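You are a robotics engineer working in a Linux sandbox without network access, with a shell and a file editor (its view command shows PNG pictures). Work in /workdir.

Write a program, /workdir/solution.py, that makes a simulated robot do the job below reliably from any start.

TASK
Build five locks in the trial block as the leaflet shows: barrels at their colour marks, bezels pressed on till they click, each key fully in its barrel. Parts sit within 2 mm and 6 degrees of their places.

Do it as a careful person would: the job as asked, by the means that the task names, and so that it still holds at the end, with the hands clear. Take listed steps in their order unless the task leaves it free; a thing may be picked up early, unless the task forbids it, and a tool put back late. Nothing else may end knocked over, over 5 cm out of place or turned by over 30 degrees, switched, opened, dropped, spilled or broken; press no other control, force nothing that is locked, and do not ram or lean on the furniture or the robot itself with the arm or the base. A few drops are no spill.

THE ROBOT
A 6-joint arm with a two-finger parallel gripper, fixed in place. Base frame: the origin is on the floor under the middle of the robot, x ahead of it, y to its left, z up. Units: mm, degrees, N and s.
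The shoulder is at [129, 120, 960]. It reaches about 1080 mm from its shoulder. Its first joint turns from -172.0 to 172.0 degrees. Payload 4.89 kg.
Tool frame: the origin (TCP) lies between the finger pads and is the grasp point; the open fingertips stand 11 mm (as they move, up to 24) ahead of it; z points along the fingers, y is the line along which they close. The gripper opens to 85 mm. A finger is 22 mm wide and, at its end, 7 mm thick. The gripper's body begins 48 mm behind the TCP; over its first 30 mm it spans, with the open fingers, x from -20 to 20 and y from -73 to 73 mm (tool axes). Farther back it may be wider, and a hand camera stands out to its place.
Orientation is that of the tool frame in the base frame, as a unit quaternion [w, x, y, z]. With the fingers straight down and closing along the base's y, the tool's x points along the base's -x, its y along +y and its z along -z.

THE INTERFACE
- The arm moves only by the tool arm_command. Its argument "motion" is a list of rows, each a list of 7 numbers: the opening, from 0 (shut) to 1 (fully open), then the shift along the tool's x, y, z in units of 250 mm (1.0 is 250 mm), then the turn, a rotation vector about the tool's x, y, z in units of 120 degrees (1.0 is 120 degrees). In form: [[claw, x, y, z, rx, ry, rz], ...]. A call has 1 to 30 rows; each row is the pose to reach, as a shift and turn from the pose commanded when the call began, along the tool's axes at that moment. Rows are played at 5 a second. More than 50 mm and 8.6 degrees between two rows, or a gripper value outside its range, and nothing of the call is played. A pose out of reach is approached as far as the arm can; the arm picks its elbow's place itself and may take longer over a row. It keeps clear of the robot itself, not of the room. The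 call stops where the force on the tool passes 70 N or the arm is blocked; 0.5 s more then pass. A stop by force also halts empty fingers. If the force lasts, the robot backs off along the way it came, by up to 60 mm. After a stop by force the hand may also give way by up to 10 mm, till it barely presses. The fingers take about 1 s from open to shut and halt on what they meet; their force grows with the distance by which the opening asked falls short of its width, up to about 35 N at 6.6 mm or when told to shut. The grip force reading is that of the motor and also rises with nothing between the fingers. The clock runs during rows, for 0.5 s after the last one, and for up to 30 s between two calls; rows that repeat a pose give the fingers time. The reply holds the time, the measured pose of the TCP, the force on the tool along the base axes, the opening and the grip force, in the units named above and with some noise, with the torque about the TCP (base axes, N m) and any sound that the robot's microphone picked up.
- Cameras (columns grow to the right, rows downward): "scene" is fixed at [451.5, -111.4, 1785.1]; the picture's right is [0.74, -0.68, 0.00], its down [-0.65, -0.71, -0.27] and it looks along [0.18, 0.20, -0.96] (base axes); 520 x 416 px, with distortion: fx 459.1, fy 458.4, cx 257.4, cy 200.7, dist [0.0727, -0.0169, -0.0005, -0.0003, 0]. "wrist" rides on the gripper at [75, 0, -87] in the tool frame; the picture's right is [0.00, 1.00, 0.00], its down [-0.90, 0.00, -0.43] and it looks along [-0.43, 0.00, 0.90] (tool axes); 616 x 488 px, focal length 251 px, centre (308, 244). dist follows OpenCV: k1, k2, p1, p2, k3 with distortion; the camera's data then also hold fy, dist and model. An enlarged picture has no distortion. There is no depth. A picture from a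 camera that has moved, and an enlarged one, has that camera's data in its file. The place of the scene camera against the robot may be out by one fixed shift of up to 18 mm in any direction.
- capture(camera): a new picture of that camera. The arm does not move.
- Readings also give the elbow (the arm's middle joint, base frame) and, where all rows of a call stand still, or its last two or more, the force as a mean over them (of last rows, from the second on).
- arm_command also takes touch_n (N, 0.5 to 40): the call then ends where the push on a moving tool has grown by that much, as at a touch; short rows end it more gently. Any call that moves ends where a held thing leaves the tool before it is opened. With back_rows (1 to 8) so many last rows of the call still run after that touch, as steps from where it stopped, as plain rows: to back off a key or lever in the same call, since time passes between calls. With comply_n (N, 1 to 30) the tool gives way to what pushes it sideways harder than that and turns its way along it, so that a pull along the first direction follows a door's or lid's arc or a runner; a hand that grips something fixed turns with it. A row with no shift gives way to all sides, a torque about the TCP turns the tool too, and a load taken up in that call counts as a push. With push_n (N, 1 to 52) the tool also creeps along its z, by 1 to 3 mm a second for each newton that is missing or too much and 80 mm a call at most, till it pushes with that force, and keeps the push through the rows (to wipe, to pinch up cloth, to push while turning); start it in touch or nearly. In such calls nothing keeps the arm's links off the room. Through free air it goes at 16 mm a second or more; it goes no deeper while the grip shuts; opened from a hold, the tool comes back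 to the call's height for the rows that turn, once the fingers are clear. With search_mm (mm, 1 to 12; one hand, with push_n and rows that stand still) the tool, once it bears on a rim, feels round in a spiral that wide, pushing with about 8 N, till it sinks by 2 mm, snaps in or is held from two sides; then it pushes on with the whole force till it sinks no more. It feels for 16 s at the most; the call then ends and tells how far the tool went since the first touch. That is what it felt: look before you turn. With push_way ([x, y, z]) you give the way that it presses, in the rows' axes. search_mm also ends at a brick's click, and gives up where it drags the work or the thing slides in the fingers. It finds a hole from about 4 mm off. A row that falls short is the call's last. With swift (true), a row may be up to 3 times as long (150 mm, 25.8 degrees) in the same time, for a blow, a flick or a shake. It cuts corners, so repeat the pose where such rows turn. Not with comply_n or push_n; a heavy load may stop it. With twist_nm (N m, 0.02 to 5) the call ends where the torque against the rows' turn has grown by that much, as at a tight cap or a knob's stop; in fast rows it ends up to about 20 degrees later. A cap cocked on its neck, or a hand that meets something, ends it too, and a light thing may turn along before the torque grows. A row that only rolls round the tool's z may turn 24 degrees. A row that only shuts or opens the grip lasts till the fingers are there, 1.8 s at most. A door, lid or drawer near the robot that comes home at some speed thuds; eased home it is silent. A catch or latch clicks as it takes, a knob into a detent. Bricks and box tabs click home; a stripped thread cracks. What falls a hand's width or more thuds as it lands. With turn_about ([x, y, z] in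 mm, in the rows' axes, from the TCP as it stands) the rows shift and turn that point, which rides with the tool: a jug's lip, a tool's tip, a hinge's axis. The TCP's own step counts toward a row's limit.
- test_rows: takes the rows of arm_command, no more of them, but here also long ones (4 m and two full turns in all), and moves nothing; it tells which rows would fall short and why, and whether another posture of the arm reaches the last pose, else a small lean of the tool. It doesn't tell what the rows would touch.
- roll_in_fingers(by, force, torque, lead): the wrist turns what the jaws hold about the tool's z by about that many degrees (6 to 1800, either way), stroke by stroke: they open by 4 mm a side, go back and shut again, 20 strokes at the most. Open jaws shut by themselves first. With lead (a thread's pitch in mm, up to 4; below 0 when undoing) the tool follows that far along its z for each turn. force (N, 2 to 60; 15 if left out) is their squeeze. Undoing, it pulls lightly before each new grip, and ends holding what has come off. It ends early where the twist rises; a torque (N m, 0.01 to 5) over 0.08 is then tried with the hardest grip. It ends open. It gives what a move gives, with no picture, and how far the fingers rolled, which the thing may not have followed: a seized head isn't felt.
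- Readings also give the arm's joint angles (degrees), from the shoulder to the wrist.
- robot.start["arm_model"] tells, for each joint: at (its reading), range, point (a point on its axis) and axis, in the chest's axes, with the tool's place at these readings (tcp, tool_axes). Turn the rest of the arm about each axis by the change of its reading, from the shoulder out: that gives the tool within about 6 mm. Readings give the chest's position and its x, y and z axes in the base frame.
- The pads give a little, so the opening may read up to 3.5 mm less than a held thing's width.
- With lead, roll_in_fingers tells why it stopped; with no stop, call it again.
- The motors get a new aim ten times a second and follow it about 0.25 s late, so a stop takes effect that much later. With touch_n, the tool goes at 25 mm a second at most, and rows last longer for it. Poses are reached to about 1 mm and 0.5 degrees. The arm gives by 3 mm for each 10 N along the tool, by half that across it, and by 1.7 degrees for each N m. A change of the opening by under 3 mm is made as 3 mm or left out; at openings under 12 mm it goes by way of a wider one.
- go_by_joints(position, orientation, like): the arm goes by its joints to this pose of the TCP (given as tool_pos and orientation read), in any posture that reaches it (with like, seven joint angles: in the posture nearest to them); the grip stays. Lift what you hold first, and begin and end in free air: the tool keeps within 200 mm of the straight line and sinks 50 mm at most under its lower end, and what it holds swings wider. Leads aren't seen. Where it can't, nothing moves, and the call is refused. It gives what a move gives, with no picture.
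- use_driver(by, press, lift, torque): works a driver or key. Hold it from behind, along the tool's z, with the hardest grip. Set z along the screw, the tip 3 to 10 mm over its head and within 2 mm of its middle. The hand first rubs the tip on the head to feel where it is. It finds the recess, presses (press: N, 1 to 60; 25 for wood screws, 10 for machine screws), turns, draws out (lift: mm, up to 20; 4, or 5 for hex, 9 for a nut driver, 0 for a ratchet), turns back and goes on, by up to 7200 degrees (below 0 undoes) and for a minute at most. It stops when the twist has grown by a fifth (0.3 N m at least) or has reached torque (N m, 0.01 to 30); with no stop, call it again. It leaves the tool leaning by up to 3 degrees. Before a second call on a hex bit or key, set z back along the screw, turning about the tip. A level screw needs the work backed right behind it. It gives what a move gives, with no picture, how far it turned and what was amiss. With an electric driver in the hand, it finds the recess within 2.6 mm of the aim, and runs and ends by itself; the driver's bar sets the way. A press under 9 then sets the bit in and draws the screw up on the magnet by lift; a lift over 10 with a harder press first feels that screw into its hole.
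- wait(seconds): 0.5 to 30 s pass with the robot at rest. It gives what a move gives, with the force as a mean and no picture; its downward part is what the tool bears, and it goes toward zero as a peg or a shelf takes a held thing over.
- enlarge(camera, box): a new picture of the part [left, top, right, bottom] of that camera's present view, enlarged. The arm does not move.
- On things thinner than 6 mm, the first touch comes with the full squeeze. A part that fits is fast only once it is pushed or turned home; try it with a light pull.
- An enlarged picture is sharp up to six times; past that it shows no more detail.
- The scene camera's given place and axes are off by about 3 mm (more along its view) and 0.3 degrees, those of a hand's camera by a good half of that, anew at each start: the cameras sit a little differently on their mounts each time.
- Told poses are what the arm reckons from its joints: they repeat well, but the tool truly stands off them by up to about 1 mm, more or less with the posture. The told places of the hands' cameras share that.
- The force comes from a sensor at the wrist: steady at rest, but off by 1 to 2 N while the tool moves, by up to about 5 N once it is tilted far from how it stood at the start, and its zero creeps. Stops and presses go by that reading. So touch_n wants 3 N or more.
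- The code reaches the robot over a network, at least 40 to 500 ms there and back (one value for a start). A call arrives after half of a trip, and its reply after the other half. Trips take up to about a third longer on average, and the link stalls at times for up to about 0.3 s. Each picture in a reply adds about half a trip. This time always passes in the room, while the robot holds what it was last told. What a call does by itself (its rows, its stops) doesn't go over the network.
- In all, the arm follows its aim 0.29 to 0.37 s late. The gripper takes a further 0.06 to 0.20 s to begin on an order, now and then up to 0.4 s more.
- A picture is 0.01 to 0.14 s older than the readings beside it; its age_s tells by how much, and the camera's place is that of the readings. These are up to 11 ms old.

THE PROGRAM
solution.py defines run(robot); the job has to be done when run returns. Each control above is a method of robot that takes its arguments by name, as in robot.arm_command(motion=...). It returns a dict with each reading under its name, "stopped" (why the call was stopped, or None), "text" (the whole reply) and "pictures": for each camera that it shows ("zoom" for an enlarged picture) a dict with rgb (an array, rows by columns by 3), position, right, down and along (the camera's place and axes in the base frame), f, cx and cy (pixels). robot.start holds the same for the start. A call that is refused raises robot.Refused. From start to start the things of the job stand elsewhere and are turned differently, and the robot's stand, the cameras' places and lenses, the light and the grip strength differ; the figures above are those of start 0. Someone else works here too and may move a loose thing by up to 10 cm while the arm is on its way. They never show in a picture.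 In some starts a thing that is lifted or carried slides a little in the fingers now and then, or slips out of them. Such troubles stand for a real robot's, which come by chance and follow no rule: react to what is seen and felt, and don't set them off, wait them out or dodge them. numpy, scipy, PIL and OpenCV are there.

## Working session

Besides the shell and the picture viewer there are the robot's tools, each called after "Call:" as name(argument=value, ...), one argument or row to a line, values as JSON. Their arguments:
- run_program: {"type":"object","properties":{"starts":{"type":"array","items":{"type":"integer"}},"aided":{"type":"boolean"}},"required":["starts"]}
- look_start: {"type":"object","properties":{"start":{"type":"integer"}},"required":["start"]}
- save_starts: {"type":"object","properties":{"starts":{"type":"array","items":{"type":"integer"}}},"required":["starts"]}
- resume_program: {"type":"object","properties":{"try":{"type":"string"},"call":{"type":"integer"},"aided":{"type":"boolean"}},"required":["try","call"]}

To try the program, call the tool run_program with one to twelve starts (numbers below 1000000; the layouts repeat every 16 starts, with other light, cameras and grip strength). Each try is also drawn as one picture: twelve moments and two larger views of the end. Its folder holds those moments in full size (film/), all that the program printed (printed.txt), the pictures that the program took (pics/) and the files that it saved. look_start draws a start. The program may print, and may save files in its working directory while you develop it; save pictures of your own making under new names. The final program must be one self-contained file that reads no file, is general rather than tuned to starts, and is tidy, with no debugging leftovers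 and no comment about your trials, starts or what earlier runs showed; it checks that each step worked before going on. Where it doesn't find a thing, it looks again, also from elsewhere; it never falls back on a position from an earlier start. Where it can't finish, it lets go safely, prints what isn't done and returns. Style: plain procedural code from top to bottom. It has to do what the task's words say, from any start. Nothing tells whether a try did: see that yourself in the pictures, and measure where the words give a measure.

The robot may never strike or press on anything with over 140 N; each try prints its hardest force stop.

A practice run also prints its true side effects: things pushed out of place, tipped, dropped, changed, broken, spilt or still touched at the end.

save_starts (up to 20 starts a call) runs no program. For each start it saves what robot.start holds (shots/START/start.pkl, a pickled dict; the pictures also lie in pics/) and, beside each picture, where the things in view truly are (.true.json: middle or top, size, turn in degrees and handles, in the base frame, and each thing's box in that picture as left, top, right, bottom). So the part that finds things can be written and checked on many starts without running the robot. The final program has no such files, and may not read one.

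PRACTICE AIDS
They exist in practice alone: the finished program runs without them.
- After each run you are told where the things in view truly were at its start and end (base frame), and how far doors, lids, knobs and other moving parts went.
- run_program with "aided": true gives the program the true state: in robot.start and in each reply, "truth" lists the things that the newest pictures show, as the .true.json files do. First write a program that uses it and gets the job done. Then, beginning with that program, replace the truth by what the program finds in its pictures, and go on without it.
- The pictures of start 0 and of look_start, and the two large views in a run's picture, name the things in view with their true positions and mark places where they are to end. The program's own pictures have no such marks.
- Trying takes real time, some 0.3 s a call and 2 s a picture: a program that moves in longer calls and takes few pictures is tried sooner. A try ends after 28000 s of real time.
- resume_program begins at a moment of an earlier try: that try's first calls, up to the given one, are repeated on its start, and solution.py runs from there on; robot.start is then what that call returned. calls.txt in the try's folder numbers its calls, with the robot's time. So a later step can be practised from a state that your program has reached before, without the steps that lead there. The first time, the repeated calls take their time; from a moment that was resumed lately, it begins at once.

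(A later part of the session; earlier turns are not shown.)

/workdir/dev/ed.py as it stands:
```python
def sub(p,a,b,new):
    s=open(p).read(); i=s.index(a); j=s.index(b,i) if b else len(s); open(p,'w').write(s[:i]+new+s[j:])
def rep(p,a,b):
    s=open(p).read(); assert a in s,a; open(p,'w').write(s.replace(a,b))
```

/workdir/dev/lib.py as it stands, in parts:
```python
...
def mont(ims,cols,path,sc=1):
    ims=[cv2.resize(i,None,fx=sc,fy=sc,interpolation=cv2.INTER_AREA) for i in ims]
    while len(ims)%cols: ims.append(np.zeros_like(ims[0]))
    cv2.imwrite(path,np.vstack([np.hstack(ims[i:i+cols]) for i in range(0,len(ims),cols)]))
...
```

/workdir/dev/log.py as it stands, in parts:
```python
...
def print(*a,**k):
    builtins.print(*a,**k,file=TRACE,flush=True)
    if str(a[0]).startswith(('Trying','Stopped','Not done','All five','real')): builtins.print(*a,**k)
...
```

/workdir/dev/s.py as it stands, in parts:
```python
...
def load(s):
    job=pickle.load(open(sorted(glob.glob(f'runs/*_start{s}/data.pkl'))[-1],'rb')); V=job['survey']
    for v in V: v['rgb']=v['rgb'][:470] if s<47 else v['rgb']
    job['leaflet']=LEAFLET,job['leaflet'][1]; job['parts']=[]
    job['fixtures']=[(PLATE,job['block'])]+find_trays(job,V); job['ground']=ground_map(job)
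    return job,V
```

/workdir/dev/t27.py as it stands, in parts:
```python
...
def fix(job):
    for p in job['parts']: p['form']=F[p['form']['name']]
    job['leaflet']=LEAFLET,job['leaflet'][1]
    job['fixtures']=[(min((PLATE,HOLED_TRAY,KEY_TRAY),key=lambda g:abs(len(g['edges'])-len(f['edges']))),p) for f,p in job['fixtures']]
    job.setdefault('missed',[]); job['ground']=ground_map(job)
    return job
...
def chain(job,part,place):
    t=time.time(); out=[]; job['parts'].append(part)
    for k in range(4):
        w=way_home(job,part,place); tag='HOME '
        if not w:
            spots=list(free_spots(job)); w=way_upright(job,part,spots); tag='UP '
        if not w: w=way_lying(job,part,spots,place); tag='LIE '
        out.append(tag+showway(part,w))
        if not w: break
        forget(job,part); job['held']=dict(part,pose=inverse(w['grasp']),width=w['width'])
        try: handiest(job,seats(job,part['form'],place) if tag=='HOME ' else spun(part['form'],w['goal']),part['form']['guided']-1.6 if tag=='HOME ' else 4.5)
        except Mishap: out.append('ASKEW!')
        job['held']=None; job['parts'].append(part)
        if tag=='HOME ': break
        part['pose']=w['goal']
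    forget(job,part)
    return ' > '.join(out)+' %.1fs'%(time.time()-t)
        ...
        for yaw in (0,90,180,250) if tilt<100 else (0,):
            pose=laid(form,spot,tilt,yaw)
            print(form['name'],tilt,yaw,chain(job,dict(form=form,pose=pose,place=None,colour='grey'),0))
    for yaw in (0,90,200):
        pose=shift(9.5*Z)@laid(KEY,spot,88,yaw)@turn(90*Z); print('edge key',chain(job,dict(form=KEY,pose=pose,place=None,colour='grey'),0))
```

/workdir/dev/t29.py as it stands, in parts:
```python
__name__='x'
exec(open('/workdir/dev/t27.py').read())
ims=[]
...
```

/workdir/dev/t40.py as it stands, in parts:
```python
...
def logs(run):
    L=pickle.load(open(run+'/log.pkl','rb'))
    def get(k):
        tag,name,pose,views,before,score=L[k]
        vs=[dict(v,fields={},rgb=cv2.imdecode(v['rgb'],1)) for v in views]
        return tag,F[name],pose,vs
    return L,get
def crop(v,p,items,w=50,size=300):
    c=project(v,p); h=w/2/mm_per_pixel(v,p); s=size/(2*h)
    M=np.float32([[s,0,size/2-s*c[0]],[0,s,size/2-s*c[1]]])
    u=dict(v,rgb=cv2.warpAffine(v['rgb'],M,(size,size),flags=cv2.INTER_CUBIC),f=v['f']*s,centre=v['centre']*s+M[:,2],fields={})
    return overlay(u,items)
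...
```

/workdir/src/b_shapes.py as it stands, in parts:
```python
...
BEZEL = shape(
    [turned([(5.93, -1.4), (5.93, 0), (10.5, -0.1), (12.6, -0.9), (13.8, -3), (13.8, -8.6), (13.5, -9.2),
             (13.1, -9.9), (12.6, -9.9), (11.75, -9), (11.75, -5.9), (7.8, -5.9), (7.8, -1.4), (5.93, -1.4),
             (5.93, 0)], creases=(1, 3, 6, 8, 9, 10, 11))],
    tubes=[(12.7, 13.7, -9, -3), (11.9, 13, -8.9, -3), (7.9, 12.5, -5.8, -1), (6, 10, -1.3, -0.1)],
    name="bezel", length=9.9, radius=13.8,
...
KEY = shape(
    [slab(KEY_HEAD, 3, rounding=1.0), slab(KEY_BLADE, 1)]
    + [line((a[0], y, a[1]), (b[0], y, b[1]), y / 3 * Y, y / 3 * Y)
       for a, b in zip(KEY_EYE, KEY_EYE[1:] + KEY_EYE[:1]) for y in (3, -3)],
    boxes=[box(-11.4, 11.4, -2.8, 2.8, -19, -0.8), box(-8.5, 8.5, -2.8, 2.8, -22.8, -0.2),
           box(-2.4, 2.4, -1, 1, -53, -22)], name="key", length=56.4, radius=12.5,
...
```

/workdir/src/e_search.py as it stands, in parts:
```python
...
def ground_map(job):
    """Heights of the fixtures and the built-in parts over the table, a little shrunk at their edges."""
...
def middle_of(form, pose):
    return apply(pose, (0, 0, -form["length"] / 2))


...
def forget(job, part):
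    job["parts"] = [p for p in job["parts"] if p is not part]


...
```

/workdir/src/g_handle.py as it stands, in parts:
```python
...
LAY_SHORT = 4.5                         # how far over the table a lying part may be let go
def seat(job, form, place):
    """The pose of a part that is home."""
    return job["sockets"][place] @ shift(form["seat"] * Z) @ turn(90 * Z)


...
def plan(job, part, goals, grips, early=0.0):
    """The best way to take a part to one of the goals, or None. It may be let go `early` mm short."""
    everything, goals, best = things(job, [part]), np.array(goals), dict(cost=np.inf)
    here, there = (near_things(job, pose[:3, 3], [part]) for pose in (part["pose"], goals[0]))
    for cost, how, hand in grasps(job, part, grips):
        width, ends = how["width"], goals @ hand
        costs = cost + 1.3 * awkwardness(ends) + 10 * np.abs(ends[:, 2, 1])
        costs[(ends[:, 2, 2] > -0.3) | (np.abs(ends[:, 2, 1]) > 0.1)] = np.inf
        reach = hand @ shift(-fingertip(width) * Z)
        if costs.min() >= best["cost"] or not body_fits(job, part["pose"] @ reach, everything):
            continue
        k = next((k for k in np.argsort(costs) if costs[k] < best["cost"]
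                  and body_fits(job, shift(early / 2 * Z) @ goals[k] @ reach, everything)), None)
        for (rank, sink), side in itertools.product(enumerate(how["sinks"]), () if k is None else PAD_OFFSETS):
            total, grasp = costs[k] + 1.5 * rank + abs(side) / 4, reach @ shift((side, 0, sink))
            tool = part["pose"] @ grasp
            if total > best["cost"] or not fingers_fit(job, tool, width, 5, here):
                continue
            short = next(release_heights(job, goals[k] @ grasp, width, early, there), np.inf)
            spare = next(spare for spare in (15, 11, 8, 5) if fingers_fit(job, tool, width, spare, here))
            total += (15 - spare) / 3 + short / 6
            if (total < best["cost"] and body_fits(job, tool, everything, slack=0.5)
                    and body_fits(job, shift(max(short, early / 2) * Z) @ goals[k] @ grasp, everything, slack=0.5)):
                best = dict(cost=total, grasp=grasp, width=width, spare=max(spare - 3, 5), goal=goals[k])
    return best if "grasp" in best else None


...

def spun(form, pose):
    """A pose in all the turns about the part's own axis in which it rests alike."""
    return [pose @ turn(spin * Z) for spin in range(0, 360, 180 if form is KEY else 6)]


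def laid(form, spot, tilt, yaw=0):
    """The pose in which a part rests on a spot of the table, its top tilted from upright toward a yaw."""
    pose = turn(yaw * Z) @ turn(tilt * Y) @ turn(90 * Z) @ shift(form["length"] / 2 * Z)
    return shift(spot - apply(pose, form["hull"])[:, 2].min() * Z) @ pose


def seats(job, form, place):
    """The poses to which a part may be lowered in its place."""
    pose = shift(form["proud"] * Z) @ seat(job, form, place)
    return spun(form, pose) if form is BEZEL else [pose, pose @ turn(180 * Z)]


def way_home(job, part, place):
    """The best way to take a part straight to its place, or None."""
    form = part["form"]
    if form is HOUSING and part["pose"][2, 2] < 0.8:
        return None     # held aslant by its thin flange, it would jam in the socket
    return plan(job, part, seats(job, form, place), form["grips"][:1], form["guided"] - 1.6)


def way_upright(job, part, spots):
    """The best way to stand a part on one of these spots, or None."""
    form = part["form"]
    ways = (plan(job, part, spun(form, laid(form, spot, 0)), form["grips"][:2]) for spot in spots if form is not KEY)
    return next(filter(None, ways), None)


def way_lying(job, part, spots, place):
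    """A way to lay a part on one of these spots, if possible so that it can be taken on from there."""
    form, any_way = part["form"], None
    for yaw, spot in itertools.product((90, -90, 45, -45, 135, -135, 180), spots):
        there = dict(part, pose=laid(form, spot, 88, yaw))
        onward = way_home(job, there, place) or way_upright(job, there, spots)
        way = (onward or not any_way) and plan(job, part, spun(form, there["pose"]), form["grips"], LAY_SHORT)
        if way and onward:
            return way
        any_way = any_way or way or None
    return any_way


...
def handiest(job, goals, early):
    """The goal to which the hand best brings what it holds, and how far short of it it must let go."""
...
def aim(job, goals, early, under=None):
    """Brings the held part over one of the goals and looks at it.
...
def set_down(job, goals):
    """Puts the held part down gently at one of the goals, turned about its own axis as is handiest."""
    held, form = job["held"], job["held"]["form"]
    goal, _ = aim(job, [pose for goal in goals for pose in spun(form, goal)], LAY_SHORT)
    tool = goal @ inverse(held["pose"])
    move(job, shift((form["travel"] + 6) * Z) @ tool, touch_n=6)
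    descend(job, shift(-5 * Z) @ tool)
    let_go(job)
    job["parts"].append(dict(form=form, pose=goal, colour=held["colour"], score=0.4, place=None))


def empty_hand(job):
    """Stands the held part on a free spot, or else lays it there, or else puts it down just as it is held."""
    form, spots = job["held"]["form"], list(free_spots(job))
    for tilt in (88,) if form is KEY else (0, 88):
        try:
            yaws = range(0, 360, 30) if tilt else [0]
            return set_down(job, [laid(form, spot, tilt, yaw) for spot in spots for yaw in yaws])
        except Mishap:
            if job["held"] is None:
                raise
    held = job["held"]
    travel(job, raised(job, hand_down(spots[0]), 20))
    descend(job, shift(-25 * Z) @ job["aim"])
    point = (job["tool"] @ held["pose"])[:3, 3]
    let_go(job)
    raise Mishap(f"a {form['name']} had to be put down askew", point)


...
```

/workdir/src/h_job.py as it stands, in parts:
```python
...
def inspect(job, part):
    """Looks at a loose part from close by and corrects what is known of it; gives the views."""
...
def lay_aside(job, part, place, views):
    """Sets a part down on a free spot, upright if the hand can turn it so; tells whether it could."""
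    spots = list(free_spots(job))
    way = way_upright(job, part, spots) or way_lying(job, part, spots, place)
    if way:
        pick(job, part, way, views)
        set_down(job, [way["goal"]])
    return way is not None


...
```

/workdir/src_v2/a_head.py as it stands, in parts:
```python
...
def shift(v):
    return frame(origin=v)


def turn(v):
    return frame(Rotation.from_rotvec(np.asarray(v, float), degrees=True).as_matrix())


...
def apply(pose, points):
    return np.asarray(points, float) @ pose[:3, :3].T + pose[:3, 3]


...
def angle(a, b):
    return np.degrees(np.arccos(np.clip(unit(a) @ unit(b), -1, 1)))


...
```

```bash
cd /workdir && python3 - <<'E'
exec(open('dev/ed.py').read())
g,h='src/g_handle.py','src/h_job.py'
sub(g,'def spun(','def way_home','''def laid(form, spot, tilt, yaw=0):
    """The poses in which a part may be set on a spot of the table, its top tilted from upright toward a yaw."""
    spins = (0, 180, 30, 150, 210, 330) if form is KEY else range(0, 360, 6)
    poses = [turn(yaw * Z) @ turn(tilt * Y) @ turn((90 + spin) * Z) @ shift(form["length"] / 2 * Z) for spin in spins]
    return [shift(spot - apply(pose, form["hull"])[:, 2].min() * Z) @ pose for pose in poses]


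def seats(job, form, place):
    """The poses to which a part may be lowered in its place."""
    return [shift(form["proud"] * Z) @ seat(job, form, place) @ turn(spin * Z)
            for spin in range(0, 360, 6 if form is BEZEL else 180)]


''')
rep(g,'spun(form, laid(form, spot, 0))','laid(form, spot, 0)')
rep(g,'''        there = dict(part, pose=laid(form, spot, 88, yaw))
''','''        goals = laid(form, spot, 88, yaw)
        there = dict(part, pose=goals[0])
''')
rep(g,'spun(form, there["pose"])','goals')
rep(g,'goal=goals[k])','goal=goals[k], goals=goals)')
rep(g,'''one of the goals, turned about its own axis as is handiest."""''','''one of the goals."""''')
rep(g,'aim(job, [pose for goal in goals for pose in spun(form, goal)], LAY_SHORT)','aim(job, goals, LAY_SHORT)')
rep(g,'[laid(form, spot, tilt, yaw) for spot in spots for yaw in yaws]','[goal for spot in spots for yaw in yaws for goal in laid(form, spot, tilt, yaw)]')
rep(h,'set_down(job, [way["goal"]])','set_down(job, way["goals"])')
t='dev/t27.py'
rep(t,"spun(part['form'],w['goal'])","w['goals']"); rep(t,"laid(form,spot,tilt,yaw)","laid(form,spot,tilt,yaw)[0]"); rep(t,"laid(KEY,spot,88,yaw)","laid(KEY,spot,88,yaw)[0]")
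rep(t,"part['pose']=w['goal']","part['pose']=w['goals'][0] if part['form'] is KEY else w['goal']")
E
python3 dev/t27.py runs/021_start108 | grep "key"; cat > dev/t44.py <<'E'
exec(open('/workdir/dev/t27.py').read().split("if __name__")[0])
exec(open('/workdir/dev/t40.py').read().split("if __name__")[0].split('\n',1)[1])
# replay old inspections offline
ims=[]
for run,k,sv in (('100',186,None),('107',184,None),('97',77,None),('97',83,None),('108',142,None),('100',98,None),('100',195,None)):
    run='runs/021_start'+run; L,get=logs(run); tag,f,p,vs=get(k)
    S=pickle.load(open(run+'/surveys.pkl','rb')); job=fix(pickle.loads(S[min(len(S)-1,4)][0])); del S
    job['parts']=[q for q in job['parts'] if q['place'] is not None and not(q['form'] is BEZEL and f is BEZEL)]; job['ground']=ground_map(job)
    views_from=lambda *a,**kw:list(vs)
    part=dict(form=f,pose=L[k][4],colour='white' if f is KEY else 'grey',score=.4,place=None); t=time.time()
    try: inspect(job,part); print(run,k,part['form']['name'],part['colour'],'%.2f'%part['score'],middle_of(f,part['pose']),'tilt %.0f %.1fs'%(angle(part['pose'][:3,2],Z),time.time()-t)); print('   ',chain(job,dict(part),0) if forget(job,part) is None else '')
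    except Mishap as m: print(run,k,m.args[0])
    ims.append(crop(vs[0],middle_of(f,p),[(part['form'],part['pose'])],80))
mont(ims,4,'pics/a.png')
E
python3 dev/t44.py
```

```text
key 88 0 LIE c5 w24 sp12 pick 2/0 put 2/90 > HOME c24 w24 sp12 pick 43/90 put 45/-0 0.2s
key 88 90 HOME c24 w24 sp12 pick 43/90 put 45/-0 0.1s
key 88 180 HOME c28 w24 sp12 pick 43/0 put 45/180 0.0s
key 88 250 HOME c26 w24 sp12 pick 33/-110 put 55/-0 0.1s
edge key LIE c17 w56 sp12 pick 35/-90 put 25/0 > HOME c24 w24 sp12 pick 43/90 put 45/-0 0.2s
edge key LIE c16 w56 sp12 pick 35/-0 put 25/0 > HOME c24 w24 sp12 pick 43/90 put 45/-0 0.2s
edge key LIE c17 w56 sp12 pick 35/110 put 25/0 > HOME c24 w24 sp12 pick 43/90 put 45/-0 0.2s
runs/021_start100 186 key white 0.86 [ 764.07 -294.24  751.64] tilt 109 2.0s
    LIE c7 w24 sp12 pick 14/13 put 7/-90 > HOME c24 w24 sp12 pick 43/90 put 45/0 0.2s
runs/021_start107 184 key white 0.87 [ 920.22 -315.3   741.75] tilt 89 2.6s
    LIE c8 w24 sp12 pick 3/-39 put 2/-90 > HOME c24 w24 sp12 pick 43/90 put 45/0 0.4s
runs/021_start97 77 no key is found where one was seen
runs/021_start97 83 no key is found where one was seen
runs/021_start108 142 bezel grey 0.48 [ 961.37 -161.41  781.65] tilt 10 17.5s
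    LIE NONE 42.7s
runs/021_start100 98 bezel grey 0.73 [694.19 239.92 745.5 ] tilt 180 0.3s
    LIE c21 w28 sp12 pick 45/1 put 47/90 > HOME c17 w28 sp12 pick 48/90 put 40/0 1.8s
runs/021_start100 195 key white 0.86 [ 762.37 -299.94  751.82] tilt 108 2.7s
    LIE c7 w24 sp12 pick 9/13 put 12/-90 > HOME c24 w24 sp12 pick 43/90 put 45/0 0.2s
```

View /workdir/pics/a.png

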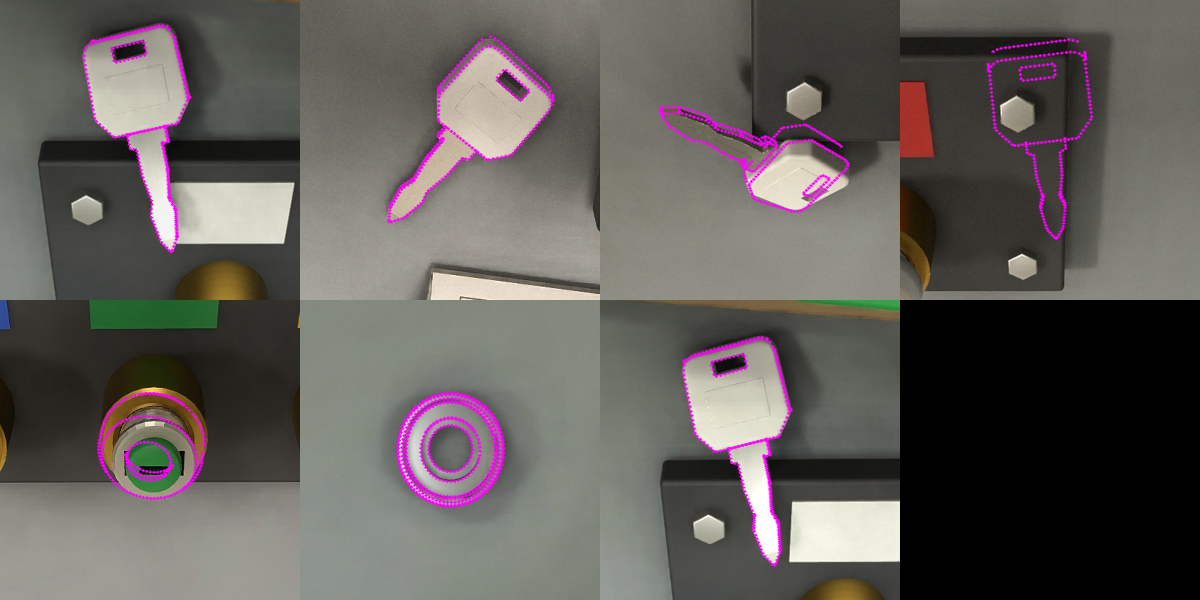

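```bash
cd /workdir && cat mk.sh && wc -l src/*.py && ls runs | tail -20
```

```text
#!/bin/sh
cd /workdir; cat src/*.py dev/log.py "$@" > solution.py; python3 -m pyflakes solution.py 2>/dev/null | grep -v "redefinition\|imported but" ; python3 -c "import ast;ast.parse(open('solution.py').read())"
  100 src/a_head.py
  225 src/b_shapes.py
  170 src/c_fit.py
  201 src/c_motion.py
   56 src/d_marks.py
  277 src/e_search.py
  116 src/f_setup.py
  366 src/g_handle.py
  211 src/h_job.py
 1722 total
018_start48
018_start51
018_start57
018_start58
018_start61
018_start62
019_start48
019_start57
020_start51
020_start56
020_start58
020_start61
020_start62
020_start63
021_start100
021_start101
021_start107
021_start108
021_start97
021_start98
```

```bash
cd /workdir && cat src/a_head.py src/b_shapes.py src/c_fit.py
```

```text
"""Builds five locks in the trial block: housings, barrels, bezels, then keys.

Things are found by fitting the edges of their known shapes to pictures of the
wrist camera. Poses are 4 x 4 matrices in the base frame, in mm and degrees. A
part's frame has its origin in the middle of its top, z up and x along its
grooves, slot or blade.
"""
import functools
import itertools

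import cv2
import numpy as np
from scipy import ndimage
from scipy.spatial.transform import Rotation

X, Y, Z = np.eye(3)
HUES = {"red": 0.0, "yellow": 50.0, "green": 132.0, "blue": 223.0}
COLOURS = (*HUES, "white")

CAMERA_AT = np.array([75.0, 0.0, -87.4])
CAMERA_AXES = np.array([[0, 1, 0], [-0.90358, 0, -0.42842], [-0.42842, 0, 0.90358]])
SIGHT = np.array([-0.08, 0.0, 1.0])    # a line of sight that passes the fingers, in the tool frame
FULL_OPENING = 85.0
ARM_LENGTH, WRIST_ASIDE, WRIST_LINK, WRIST_TO_TCP = 817.0, 133.0, 100.0, 242.0

PITCH = 56.0            # from socket to socket
MARK_AHEAD = 32.2       # from a socket to its colour mark
PLATE_TOP = 14.0        # heights over the table
SOCKET_TOP = 34.0


class Trouble(Exception):
    """The job cannot go on."""


class Mishap(Exception):
    """An attempt went wrong; its arguments are the reason and the points to look at again."""


# ---------------------------------------------------------------- geometry

def unit(v):
    return v / np.maximum(np.linalg.norm(v, axis=-1, keepdims=True), 1e-9)


def frame(axes=np.eye(3), origin=(0, 0, 0)):
    pose = np.eye(4)
    pose[:3, :3], pose[:3, 3] = axes, origin
    return pose


def shift(v):
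    return frame(origin=v)


def turn(v):
    return frame(Rotation.from_rotvec(np.asarray(v, float), degrees=True).as_matrix())


def inverse(pose):
    return frame(pose[:3, :3].T, -pose[:3, 3] @ pose[:3, :3])


def apply(pose, points):
    return np.asarray(points, float) @ pose[:3, :3].T + pose[:3, 3]


def turn_of(pose):
    return Rotation.from_matrix(pose[:3, :3]).as_rotvec(degrees=True)


def angle(a, b):
    return np.degrees(np.arccos(np.clip(unit(a) @ unit(b), -1, 1)))


def heading(v):
    return np.degrees(np.arctan2(v[1], v[0]))


def wrapped(degrees, period=360.0):
    return (degrees + period / 2) % period - period / 2


def lattice(*ticks):
    return np.stack(np.meshgrid(*ticks, indexing="ij"), -1).reshape(-1, len(ticks))


def span(reach, step):
    return np.arange(-np.round(reach / step), np.round(reach / step) + 1) * step


def hand_down(origin, yaw=0.0):
    """The tool with its fingers down; at yaw 0 the camera is on the robot's side."""
    return shift(origin) @ turn(yaw * Z) @ turn(180 * Y)


def fingertip(opening):
    """How far the fingertips stand ahead of the TCP."""
    return np.sqrt(57.15 ** 2 - (opening / 2 - 5) ** 2) - 32.9


# ---------------------------------------------------------------- shapes
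# An edge sample is a row: point, tangent, the normals of the two faces that
# meet there, and whether they meet in a crease. A solid is a tube (inner and
# outer radius, bottom, top) or a box (middle, half sizes).

def edge_rows(points, tangents, first, second, crease):
    columns = np.broadcast_arrays(points, tangents, first, second)
    return np.column_stack([*columns, np.full(len(points), float(crease))])


def line(a, b, first=Z, second=Z, crease=True, step=1.0):
    a, b = np.asarray(a, float), np.asarray(b, float)
    count = max(1, int(np.linalg.norm(b - a) / step))
    points = a + np.outer((np.arange(count) + 0.5) / count, b - a)
    return edge_rows(points, unit(b - a), first, second, crease)


def outline(corners, z, normal=Z):
    ends = [(*c, z) for c in corners]
    return np.vstack([line(a, b, normal, normal) for a, b in zip(ends, ends[1:] + ends[:1])])


def turned(profile, creases):
    """Edges of a body of revolution; its profile (r, z) runs out over the top and down."""
    profile = np.array(profile, float)
    normals = unit(np.diff(profile, axis=0)[:, ::-1] * [-1, 1])
    rows = []
    for i, (r, z) in enumerate(profile[1:-1], 1):
        a = np.linspace(0, 2 * np.pi, int(2 * np.pi * r), endpoint=False)
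        out = np.column_stack([np.cos(a), np.sin(a), 0 * a])
        faces = [n[0] * out + n[1] * Z for n in normals[i - 1:i + 1]]
        rows.append(edge_rows(r * out + z * Z, np.cross(Z, out), *faces, i in creases))
    for (r, top), (r_next, foot), normal in zip(profile, profile[1:], normals):
        if r == r_next and normal[0] > 0 and top - foot > 2:
            for a in np.arange(0, 360, 10):
                out, left, right = (turn((a + d) * Z)[:3, 0] for d in (0, -5, 5))
                rows.append(line(r * out + top * Z, r * out + foot * Z, left, right, False))
    return np.vstack(rows)


def slab(corners, half, rounding=0.0, step=1.0):
    """Edges of a plate with an outline (x, z), clockwise, that reaches from y = -half to half."""
    corners = np.insert(np.array(corners, float), 1, 0, axis=1)
    ahead = np.roll(corners, -1, axis=0)
    normals = unit(np.cross(ahead - corners, Y))
    rows = []
    for a, b, normal, before in zip(corners, ahead, normals, np.roll(normals, 1, axis=0)):
        for side in (Y, -Y):
            inset = half * side - 0.25 * rounding * (side + normal)
            rows.append(line(a + inset, b + inset, normal, side, step=step))
        flat = (half - rounding) * Y
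        rows.append(line(a - flat, a + flat, before, normal, not rounding, step))
    return np.vstack(rows)


def box(x0, x1, y0, y1, z0, z1):
    low, high = np.array([x0, y0, z0], float), np.array([x1, y1, z1], float)
    return (low + high) / 2, np.abs(high - low) / 2


def shape(edges, tubes=(), boxes=(), name="", **facts):
    edges = np.vstack(edges)
    points = edges[:, :3]
    points = points[np.argsort(-np.linalg.norm(points - (points.min(0) + points.max(0)) / 2, axis=1))]
    hull = points[np.unique(np.round(points / 4.5), axis=0, return_index=True)[1]]
    return dict(name=name, edges=edges, hull=hull, tubes=list(tubes), boxes=list(boxes), **facts)


def distance(form, pose, points):
    """Signed distance of points from the solids of a shape."""
    local = (points - pose[:3, 3]) @ pose[:3, :3]
    least = np.full(local.shape[:-1], np.inf)
    r = np.hypot(local[..., 0], local[..., 1])
    gaps = [np.abs(local - middle) - half for middle, half in form["boxes"]]
    gaps += [np.stack([np.maximum(r - outer, inner - r if inner else -np.inf),
                       np.maximum(local[..., 2] - top, foot - local[..., 2])], -1)
             for inner, outer, foot, top in form["tubes"]]
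    for gap in gaps:
        outside = np.sqrt((np.maximum(gap, 0) ** 2).sum(-1))
        least = np.minimum(least, outside + np.minimum(gap.max(-1), 0))
    return least


def mirrored(half):
    """A whole outline from its half with x > 0."""
    return list(half) + [(-x, v) for x, v in reversed(half)]


def fingers(opening):
    """The sides of the fingers that face the wrist camera, in the tool frame."""
    tip, rows, boxes = fingertip(opening), [], []
    for side in (1, -1):
        pad, strip, back, link = side * (opening / 2 + np.array([0, 1.6, 6.6, 12.5]))
        near, far = tip - 38.05, tip - 4.25
        rows += [line((11, y, near), (11, y, far), X, X) for y in (strip, back)]
        rows += [line((11, strip, z), (11, back, z), X, X, step=0.4) for z in (near, far)]
        boxes += [box(-11.5, 11.5, pad - 0.8 * side, back, -60, tip - 3),
                  box(-13, 9, back, link + 3 * side, -60, tip - 8)]
    return shape(rows, boxes=boxes)


@functools.lru_cache(maxsize=None)
def hand_points(opening):
    """Points on the outside of the fingers, the gripper's body and its camera, in the tool frame."""
    tip, pad = fingertip(opening), opening / 2
    levels = [(tip - k, 11, pad + 6.6) for k in (0, 3, 6)]
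    levels += [(tip - k, 11, pad + 13) for k in range(9, 36, 4)]
    levels += [(tip - 38, 14, pad + 20), (tip - 45, 14, pad + 31), (tip - 54, 20, pad + 36)]
    levels += [(z, 20, 64 + opening / 9) for z in (-42, -52, -65, -78)]
    points = []
    for z, x, y in levels:
        half = lattice(np.linspace(-x, x, 7), np.linspace(pad if z > -45 else 5, y, 4), [z])
        points += [half, half * (1, -1, 1)]
    points += [ring(45, z, count=16)[:, :3] for z in range(-80, -200, -20)]
    points.append(CAMERA_AT + lattice(span(20, 10), span(20, 10), (-30, -15, 0, 14)))
    points.append(lattice((-85, -70, -55), span(20, 10), (-135, -110, -90, -72)))
    return np.vstack(points)


def ring(r, z, normal=None, middle=(0, 0), count=12):
    """Samples on a circle, facing along `normal`, else outward."""
    a = np.linspace(0, 2 * np.pi, count, endpoint=False)
    out = np.column_stack([np.cos(a), np.sin(a), 0 * a])
    facing = out if normal is None else normal
    return edge_rows(r * out + (*middle, z), np.cross(Z, out), facing, facing, True)


def rectangle(x0, x1, y0, y1, z):
    return outline([(x0, y0), (x1, y0), (x1, y1), (x0, y1)], z)[::3]


def stepped(steps, holes=(), trim=()):
    """A fixture of boxes (x0, x1, half length, top) with rows of five holes (x, radius, top)."""
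    holes = [(x, y, r, top) for x, r, top in holes for y in span(100, 50)]
    rows = [rectangle(x0, x1, -y, y, top) for x0, x1, y, top in steps]
    rows += [ring(r, top, Z, (x, y), 16) for x, y, r, top in holes]
    return shape([*rows, *trim], boxes=[box(x0, x1, -y, y, 0, top) for x0, x1, y, top in steps], holes=holes)


BORE_ARC = [(6.4 * np.cos(a), 6.4 * np.sin(a)) for a in np.radians(np.linspace(35, 90, 7))]
BORE_HALF = mirrored([(8.2, 3.65), *BORE_ARC[:-1]])
BORE = BORE_HALF + [(-x, -y) for x, y in BORE_HALF]
SLOT = [(3.85, 1.25), (-3.85, 1.25), (-3.85, -1.25), (3.85, -1.25)]
KEY_HEAD = mirrored([(8.6, 0), (10.7, -0.8), (11.6, -3), (12.5, -17.6), (8.5, -23)])
KEY_BLADE = mirrored([(5.1, -23), (5.1, -27), (3.5, -27), (3.5, -34), (2.4, -41.5),
                      (3.5, -45), (2.4, -52.6), (0.2, -56.3)])
KEY_EYE = mirrored([(4.1, -2.4), (4.1, -5.6)])

MARKS = [rectangle(-42.5, -22, y - 17, y + 17, PLATE_TOP) for y in span(2 * PITCH, PITCH)]
BOLTS = [ring(4.5, PLATE_TOP + 2, Z, middle) for middle in lattice((-36, 12), (-152, 152))]
PLATE = stepped([(-48.5, 24.5, 164.5, PLATE_TOP)], trim=MARKS + BOLTS)
TRAY_FLOOR = (-60, 60, 125, 8)
HOLED_TRAY = stepped([TRAY_FLOOR, (18, 52, 120, 19), (-47, -23, 120, 22)],
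                     holes=[(35, 10.25, 19), (-35, 6.5, 22)])
KEY_TRAY = stepped([TRAY_FLOOR, (23, 47, 120, 31)])
KEY_ROW = (35.0, 64.4)   # x and height of the keys' tops in their tray
LEAFLET = shape([line((0, -225, z), (0, 225, z), step=20) for z in span(160, 20) + 160],
                boxes=[box(0, 150, -225, 225, 0, 320)])
LEAFLET_LEAN = turn(24 * Y)

SOCKET = shape(
    [turned([(0, -13.5), (5.7, -13.5), (9.93, -13.5), (9.93, -1.5), (11.33, 0), (14, 0),
             (15, -1), (15, -20), (0, -20)], creases=(1, 3, 4, 5, 6))],
    tubes=[(9.93, 15, -20, -1), (11.33, 14, -2, 0)], name="socket")
HOUSING = shape(
    [turned([(0, 0), (10.7, 0), (11.45, -0.6), (11.45, -2.1), (9.55, -2.1), (9.55, -23.2),
             (8.8, -24), (0, -24)], creases=(1, 2, 3, 6)),
     outline(BORE, 0), outline(BORE, -24, -Z)],
    tubes=[(0, 11.4, -2, -0.6), (0, 9.5, -23.6, 0)], name="housing", length=24.0, radius=11.5,
    skin=np.vstack([ring(9.6, 0, Z, count=24), ring(9.5, -12), ring(8.3, -24, -Z)]))
BARREL_BODY = turned([(0, 0), (6.9, 0), (7.2, -0.6), (7.2, -3.9), (6.2, -3.9), (6.2, -28.2), (5.4, -29),
                      (4, -29), (4, -30.6), (3.5, -30.6), (3.5, -33), (0, -33)], creases=(1, 3, 4))
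BARREL = shape(   # the bare metal mirrors the table, so the coloured cap and its slot count thrice
    [BARREL_BODY, *[BARREL_BODY[BARREL_BODY[:, 2] > -4.1]] * 2, *[outline(SLOT, 0)] * 3],
    tubes=[(0, 7.1, -3.9, -0.2), (0, 6.2, -28.6, 0), (0, 3.5, -33, 0)], name="barrel", length=33.0,
    radius=7.5, skin=np.vstack([ring(4.8, 0, Z, count=24), ring(7.2, -2.2, count=24)]))
BEZEL = shape(
    [turned([(5.93, -1.4), (5.93, 0), (10.5, -0.1), (12.6, -0.9), (13.8, -3), (13.8, -8.6), (13.5, -9.2),
             (13.1, -9.9), (12.6, -9.9), (11.75, -9), (11.75, -5.9), (7.8, -5.9), (7.8, -1.4), (5.93, -1.4),
             (5.93, 0)], creases=(1, 3, 6, 8, 9, 10, 11))],
    tubes=[(12.7, 13.7, -9, -3), (11.9, 13, -8.9, -3), (7.9, 12.5, -5.8, -1), (6, 10, -1.3, -0.1)],
    name="bezel", length=9.9, radius=13.8,
    skin=np.vstack([ring(8.5, 0, Z, count=24), ring(13.8, -5), ring(10, -5.9, -Z)]))
KEY = shape(
    [slab(KEY_HEAD, 3, rounding=1.0), slab(KEY_BLADE, 1)]
    + [line((a[0], y, a[1]), (b[0], y, b[1]), y / 3 * Y, y / 3 * Y)
       for a, b in zip(KEY_EYE, KEY_EYE[1:] + KEY_EYE[:1]) for y in (3, -3)],
    boxes=[box(-11.4, 11.4, -2.8, 2.8, -19, -0.8), box(-8.5, 8.5, -2.8, 2.8, -22.8, -0.2),
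           box(-2.4, 2.4, -1, 1, -53, -22)], name="key", length=56.4, radius=12.5,
    skin=np.vstack([line((-8, 0, 0), (8, 0, 0))]
                   + [line((-8, y, -12), (8, y, -12), y / 3 * Y, y / 3 * Y) for y in (3, -3)]
                   + [line((x, 0, -6), (x, 0, -16), x / 12 * X, x / 12 * X) for x in (12, -12)]))
PARTS = (HOUSING, BARREL, BEZEL, KEY)


def grip(hold, width, sinks, tilts=span(70, 5), lengthwise=False):
    """Where a part may be gripped.

    hold: how far under its top. width: what lies between the pads. sinks: how far the fingertips
    may reach past the hold. tilts: of the tool about the line along which it closes. lengthwise:
    with one pad on each end of the part.
    """
    return dict(hold=hold, width=width, sinks=sinks, tilts=tilts, lengthwise=lengthwise)


def end_grip(form, sinks):
    return grip(form["length"] / 2, form["length"], sinks, span(180, 5), lengthwise=True)


# seat: the height of a part's top over the socket's when it is home. travel: how far it goes in.
# proud: how far short of home it stays till it is pressed. guided: how far short it may be let
# go. flats: the turns about its axis at which it lies squarely between the pads. The first grip
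# takes a part home, the others serve to lay it aside.
FROM_BELOW = np.r_[-180:-84:5, 85:180:5]
HOUSING.update(seat=9.1, travel=15.0, proud=0.0, guided=10.0, flats=np.arange(22.5, 360, 45),
               grips=[grip(1.2, 22.9, (5.5, 3.5)), grip(17, 19.1, (4, 1), FROM_BELOW),
                      end_grip(HOUSING, (7, 4))])
BARREL.update(seat=13.0, travel=29.0, proud=0.0, guided=17.0, flats=np.arange(11.25, 360, 22.5),
              grips=[grip(2.3, 14.5, (3.5, 2)), grip(18, 12.4, (4, 1), FROM_BELOW),
                     end_grip(BARREL, (4.5, 2.5))])
BEZEL.update(seat=14.9, travel=6.2, proud=1.3, guided=1.6, flats=np.arange(0, 360, 15),
             grips=[grip(5.3, 27.6, (2.2, 1), span(180, 5)), grip(7.3, 27.6, (2.2, 1), FROM_BELOW)])
KEY.update(seat=40.1, travel=29.4, proud=0.0, guided=22.0, flats=(90, 270),
           grips=[grip(11, 24.0, (7, 4, 1.8, 0.3), span(120, 5)), end_grip(KEY, (4, 1.8, 0.3))])

# ---------------------------------------------------------------- pictures and edge fitting

def view_of(picture, position=None):
    """A picture with its camera's data."""
    u, _, vt = np.linalg.svd([picture["right"], picture["down"], picture["along"]])
    rgb = np.asarray(picture["rgb"], np.uint8)
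    return dict(rgb=rgb, axes=u @ vt, f=float(picture["f"]), fields={}, hiders=[],
                at=np.array(picture["position"] if position is None else position, float),
                centre=np.array([picture["cx"], picture["cy"]]) - 0.5)


def project(view, points):
    local = (points - view["at"]) @ view["axes"].T
    return view["f"] * local[..., :2] / np.maximum(local[..., 2:], 1) + view["centre"]


def on_level(view, pixels, z):
    """Where the rays of some pixels meet the height z."""
    flat = (np.asarray(pixels) - view["centre"]) / view["f"]
    rays = flat @ view["axes"][:2] + view["axes"][2]
    return view["at"] + rays * (z - view["at"][2]) / np.minimum(rays[..., 2:], -1e-3)


def in_picture(view, pixels, margin=3):
    return ((pixels > margin) & (pixels < np.array(view["rgb"].shape[1::-1]) - 1 - margin)).all(-1)


def mm_per_pixel(view, point):
    return max((point - view["at"]) @ view["axes"][2], 1) / view["f"]


def sample(image, pixels):
    """Values of an image at a table of pixels."""
    values = cv2.remap(image, pixels.astype(np.float32), None, cv2.INTER_LINEAR)
    return values.reshape(*pixels.shape[:2], -1)


def toned(view):
    """The picture, smoothed, on a scale on which dark and light edges weigh alike."""
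    if "toned" not in view["fields"]:
        tones = 16 * np.sqrt(view["rgb"].astype(np.float32) + 8)
        view["fields"]["toned"] = cv2.GaussianBlur(tones, (0, 0), 0.8)
    return view["fields"]["toned"]


def edge_field(view, shrink, blur):
    """Edge directions as doubled angles, of length 1 on a clear edge."""
    if (shrink, blur) not in view["fields"]:
        small = cv2.resize(toned(view), None, fx=1 / shrink, fy=1 / shrink, interpolation=cv2.INTER_AREA)
        gx, gy = (cv2.Sobel(small, -1, *d) / 8 for d in ((1, 0), (0, 1)))
        xx, yy, xy = (gx * gx).sum(2), (gy * gy).sum(2), (gx * gy).sum(2)
        field = np.dstack([xx - yy, 2 * xy]) / (xx + yy + 14)[..., None]
        view["fields"][shrink, blur] = cv2.GaussianBlur(field, (0, 0), blur) if blur else field
    return view["fields"][shrink, blur]


SIGHT_STEPS = np.array([0.7, 1.3, 2, 3, 4.5, 6, 8, 10, 13, 16, 20, 25, 31, 38, 46, 55])


def seen_edges(view, form, pose, others=(), most=None):
    """Points and tangents, in the shape's frame, of the edges that this view shows."""
    rows = form["edges"]
    sight = apply(inverse(pose), view["at"]) - rows[:, :3]
    first, second = (sight * rows[:, 6:9]).sum(1) > 0, (sight * rows[:, 9:12]).sum(1) > 0
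    rows = rows[(first != second) | (first & (rows[:, 12] > 0))]
    if most:
        rows = rows[np.linspace(0, len(rows) - 1, min(len(rows), most)).astype(int)]
    points = apply(pose, rows[:, :3])
    rays = points[:, None] + SIGHT_STEPS[:, None] * unit(view["at"] - points)[:, None]
    clear = np.ones(len(rows), bool)
    for other, place in [(form, pose), *others, *view["hiders"]]:
        if other is form or distance(other, place, pose[:3, 3]) < 70:
            clear &= (distance(other, place, rays) > -0.15).all(1)
    return rows[clear, :3], rows[clear, 3:6]


def scan(view, form, pose, offsets, grain, blur=0.0, others=(), most=None):
    """How well the edges match with the shape shifted by each offset, and which share is in view.

    Edges along the chief direction and across it count apart, so a straight line scores little.
    """
    points, tangents = seen_edges(view, form, pose, others, most)
    if len(points) < 8:
        return np.zeros(len(offsets)), np.zeros(len(offsets))
    points = apply(pose, points)
    shrink = max(1, int(round(grain / mm_per_pixel(view, pose[:3, 3]))))
    way = unit(project(view, points + 0.05 * tangents @ pose[:3, :3].T) - project(view, points))
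    wanted = np.column_stack([way[:, 1] ** 2 - way[:, 0] ** 2, -2 * way[:, 0] * way[:, 1]])
    lens = np.vstack([view["f"] * view["axes"][:2] + np.outer(view["centre"] + 0.5, view["axes"][2]),
                      shrink * view["axes"][2]])
    here = ((points - view["at"]) @ lens.T).astype(np.float32)
    moved = (offsets @ lens.T).astype(np.float32)
    depth = moved[:, 2:] + here[:, 2]
    u, v = ((moved[:, k:k + 1] + here[:, k]) / depth - 0.5 for k in (0, 1))
    field = edge_field(view, shrink, blur)
    inside = ((u > 0) & (v > 0) & (u < field.shape[1] - 1) & (v < field.shape[0] - 1)).mean(1)
    found = cv2.remap(field, u, v, cv2.INTER_LINEAR).reshape(len(offsets), -1)
    chief = wanted @ wanted.sum(0) > 0
    halves = [(wanted * half[:, None]).ravel() / max(half.sum(), 4) for half in (chief, ~chief)]
    scores = found @ np.float32(halves).T
    return 0.8 * scores.min(1) + 0.2 * scores.max(1), inside


def match(views, form, pose, offsets=np.zeros((1, 3)), grain=0.25, least=0.6, **options):
    """The mean edge match over the views; where under `least` views show the shape it fades."""
    total = np.zeros((2, len(offsets)))
    for view, first in itertools.product(views, range(0, len(offsets), 8000)):
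        total[:, first:first + 8000] += scan(view, form, pose, offsets[first:first + 8000], grain, **options)
    return total[0] / np.maximum(total[1], least)


def nearest_edges(view, pixels, normals, reach):
    """For each pixel the offset along its normal to the best edge within reach, and its weight."""
    steps = span(reach + 1.5, 0.5 if reach < 6 else 1.0)
    across = normals[:, ::-1] * [1, -1]
    lines = pixels[:, None] + steps[:, None] * normals[:, None]
    tones = sum(sample(toned(view), lines + k * across[:, None]) for k in (-1.5, 0, 1.5)) / 3
    slope = np.linalg.norm(tones[:, 4:] - tones[:, :-4], axis=2) / (steps[4] - steps[0])
    before, middle, after = slope[:, :-2], slope[:, 1:-1], slope[:, 2:]
    steps = steps[3:-3]
    merit = ((middle >= before) & (middle > after)) * middle / (middle + 8) * np.exp(-(steps / reach) ** 2)
    best = np.arange(len(pixels)), merit.argmax(1)
    a, b, c = before[best], middle[best], after[best]
    fine = np.clip(0.5 * (a - c) / np.minimum(a - 2 * b + c, -1e-6), -0.5, 0.5)
    weight = (merit[best] > 0) * in_picture(view, pixels, reach + 2) * b ** 2 / (b ** 2 + 16)
    return steps[best[1]] + fine * (steps[1] - steps[0]), weight


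FREE = (20, 20, 20, 30, 30, 30)
UPRIGHT = (20, 20, 20, 0.01, 0.01, 30)
SHIFT_ONLY = (20, 20, 20, 0.01, 0.01, 0.01)


def fit(views, form, pose, reaches, leeway=FREE, others=(), expected=None):
    """Moves a pose till the shape's edges lie on the pictures' edges.

    reaches: how far (mm) edges are looked for in each round. leeway: how far the pose may
    stray from the expected one, along and about the base axes (or as a 6 x 6 stiffness).
    """
    expected = pose if expected is None else expected
    prior = np.asarray(leeway, float) if np.ndim(leeway) == 2 else np.diag(1 / np.square(leeway))
    for reach in reaches:
        slopes, gaps, weights, widths = [np.zeros((0, 6))], [[]], [[]], [[]]
        for view in views:
            points, tangents = seen_edges(view, form, pose, others)
            if len(points) < 8:
                continue
            points = apply(pose, points)
            pixels = project(view, points)
            way = project(view, points + 0.05 * tangents @ pose[:3, :3].T) - pixels
            normals = unit(way)[:, ::-1] * [1, -1]
            pixel_reach = max(1.6, reach / mm_per_pixel(view, pose[:3, 3]))
            gap, weight = nearest_edges(view, pixels, normals, pixel_reach)
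            slope = np.column_stack([((project(view, points + 0.01 * d) - pixels) * normals).sum(1) / 0.01
                                     for d in (X, Y, Z)])
            slopes.append(np.hstack([slope, np.radians(np.cross(points - pose[:3, 3], slope))]))
            gaps.append(gap)
            weights.append(weight / (1 + (pixel_reach / 2.5) ** 2 + (0.3 / mm_per_pixel(view, pose[:3, 3])) ** 2))
            widths.append(np.full(len(gap), pixel_reach / 2.5))
        slopes, gaps, weights, widths = (np.concatenate(a) for a in (slopes, gaps, weights, widths))
        strayed = np.r_[pose[:3, 3] - expected[:3, 3], turn_of(pose @ inverse(expected))]
        step = np.zeros(6)
        for _ in range(4):
            w = weights / (1 + ((gaps - slopes @ step) / widths) ** 2) / 3
            step = np.linalg.solve(slopes.T @ (slopes * w[:, None]) + prior,
                                   slopes.T @ (w * gaps) - prior @ strayed)
        pose = frame(turn(step[3:])[:3, :3] @ pose[:3, :3], pose[:3, 3] + step[:3])
    return pose
```

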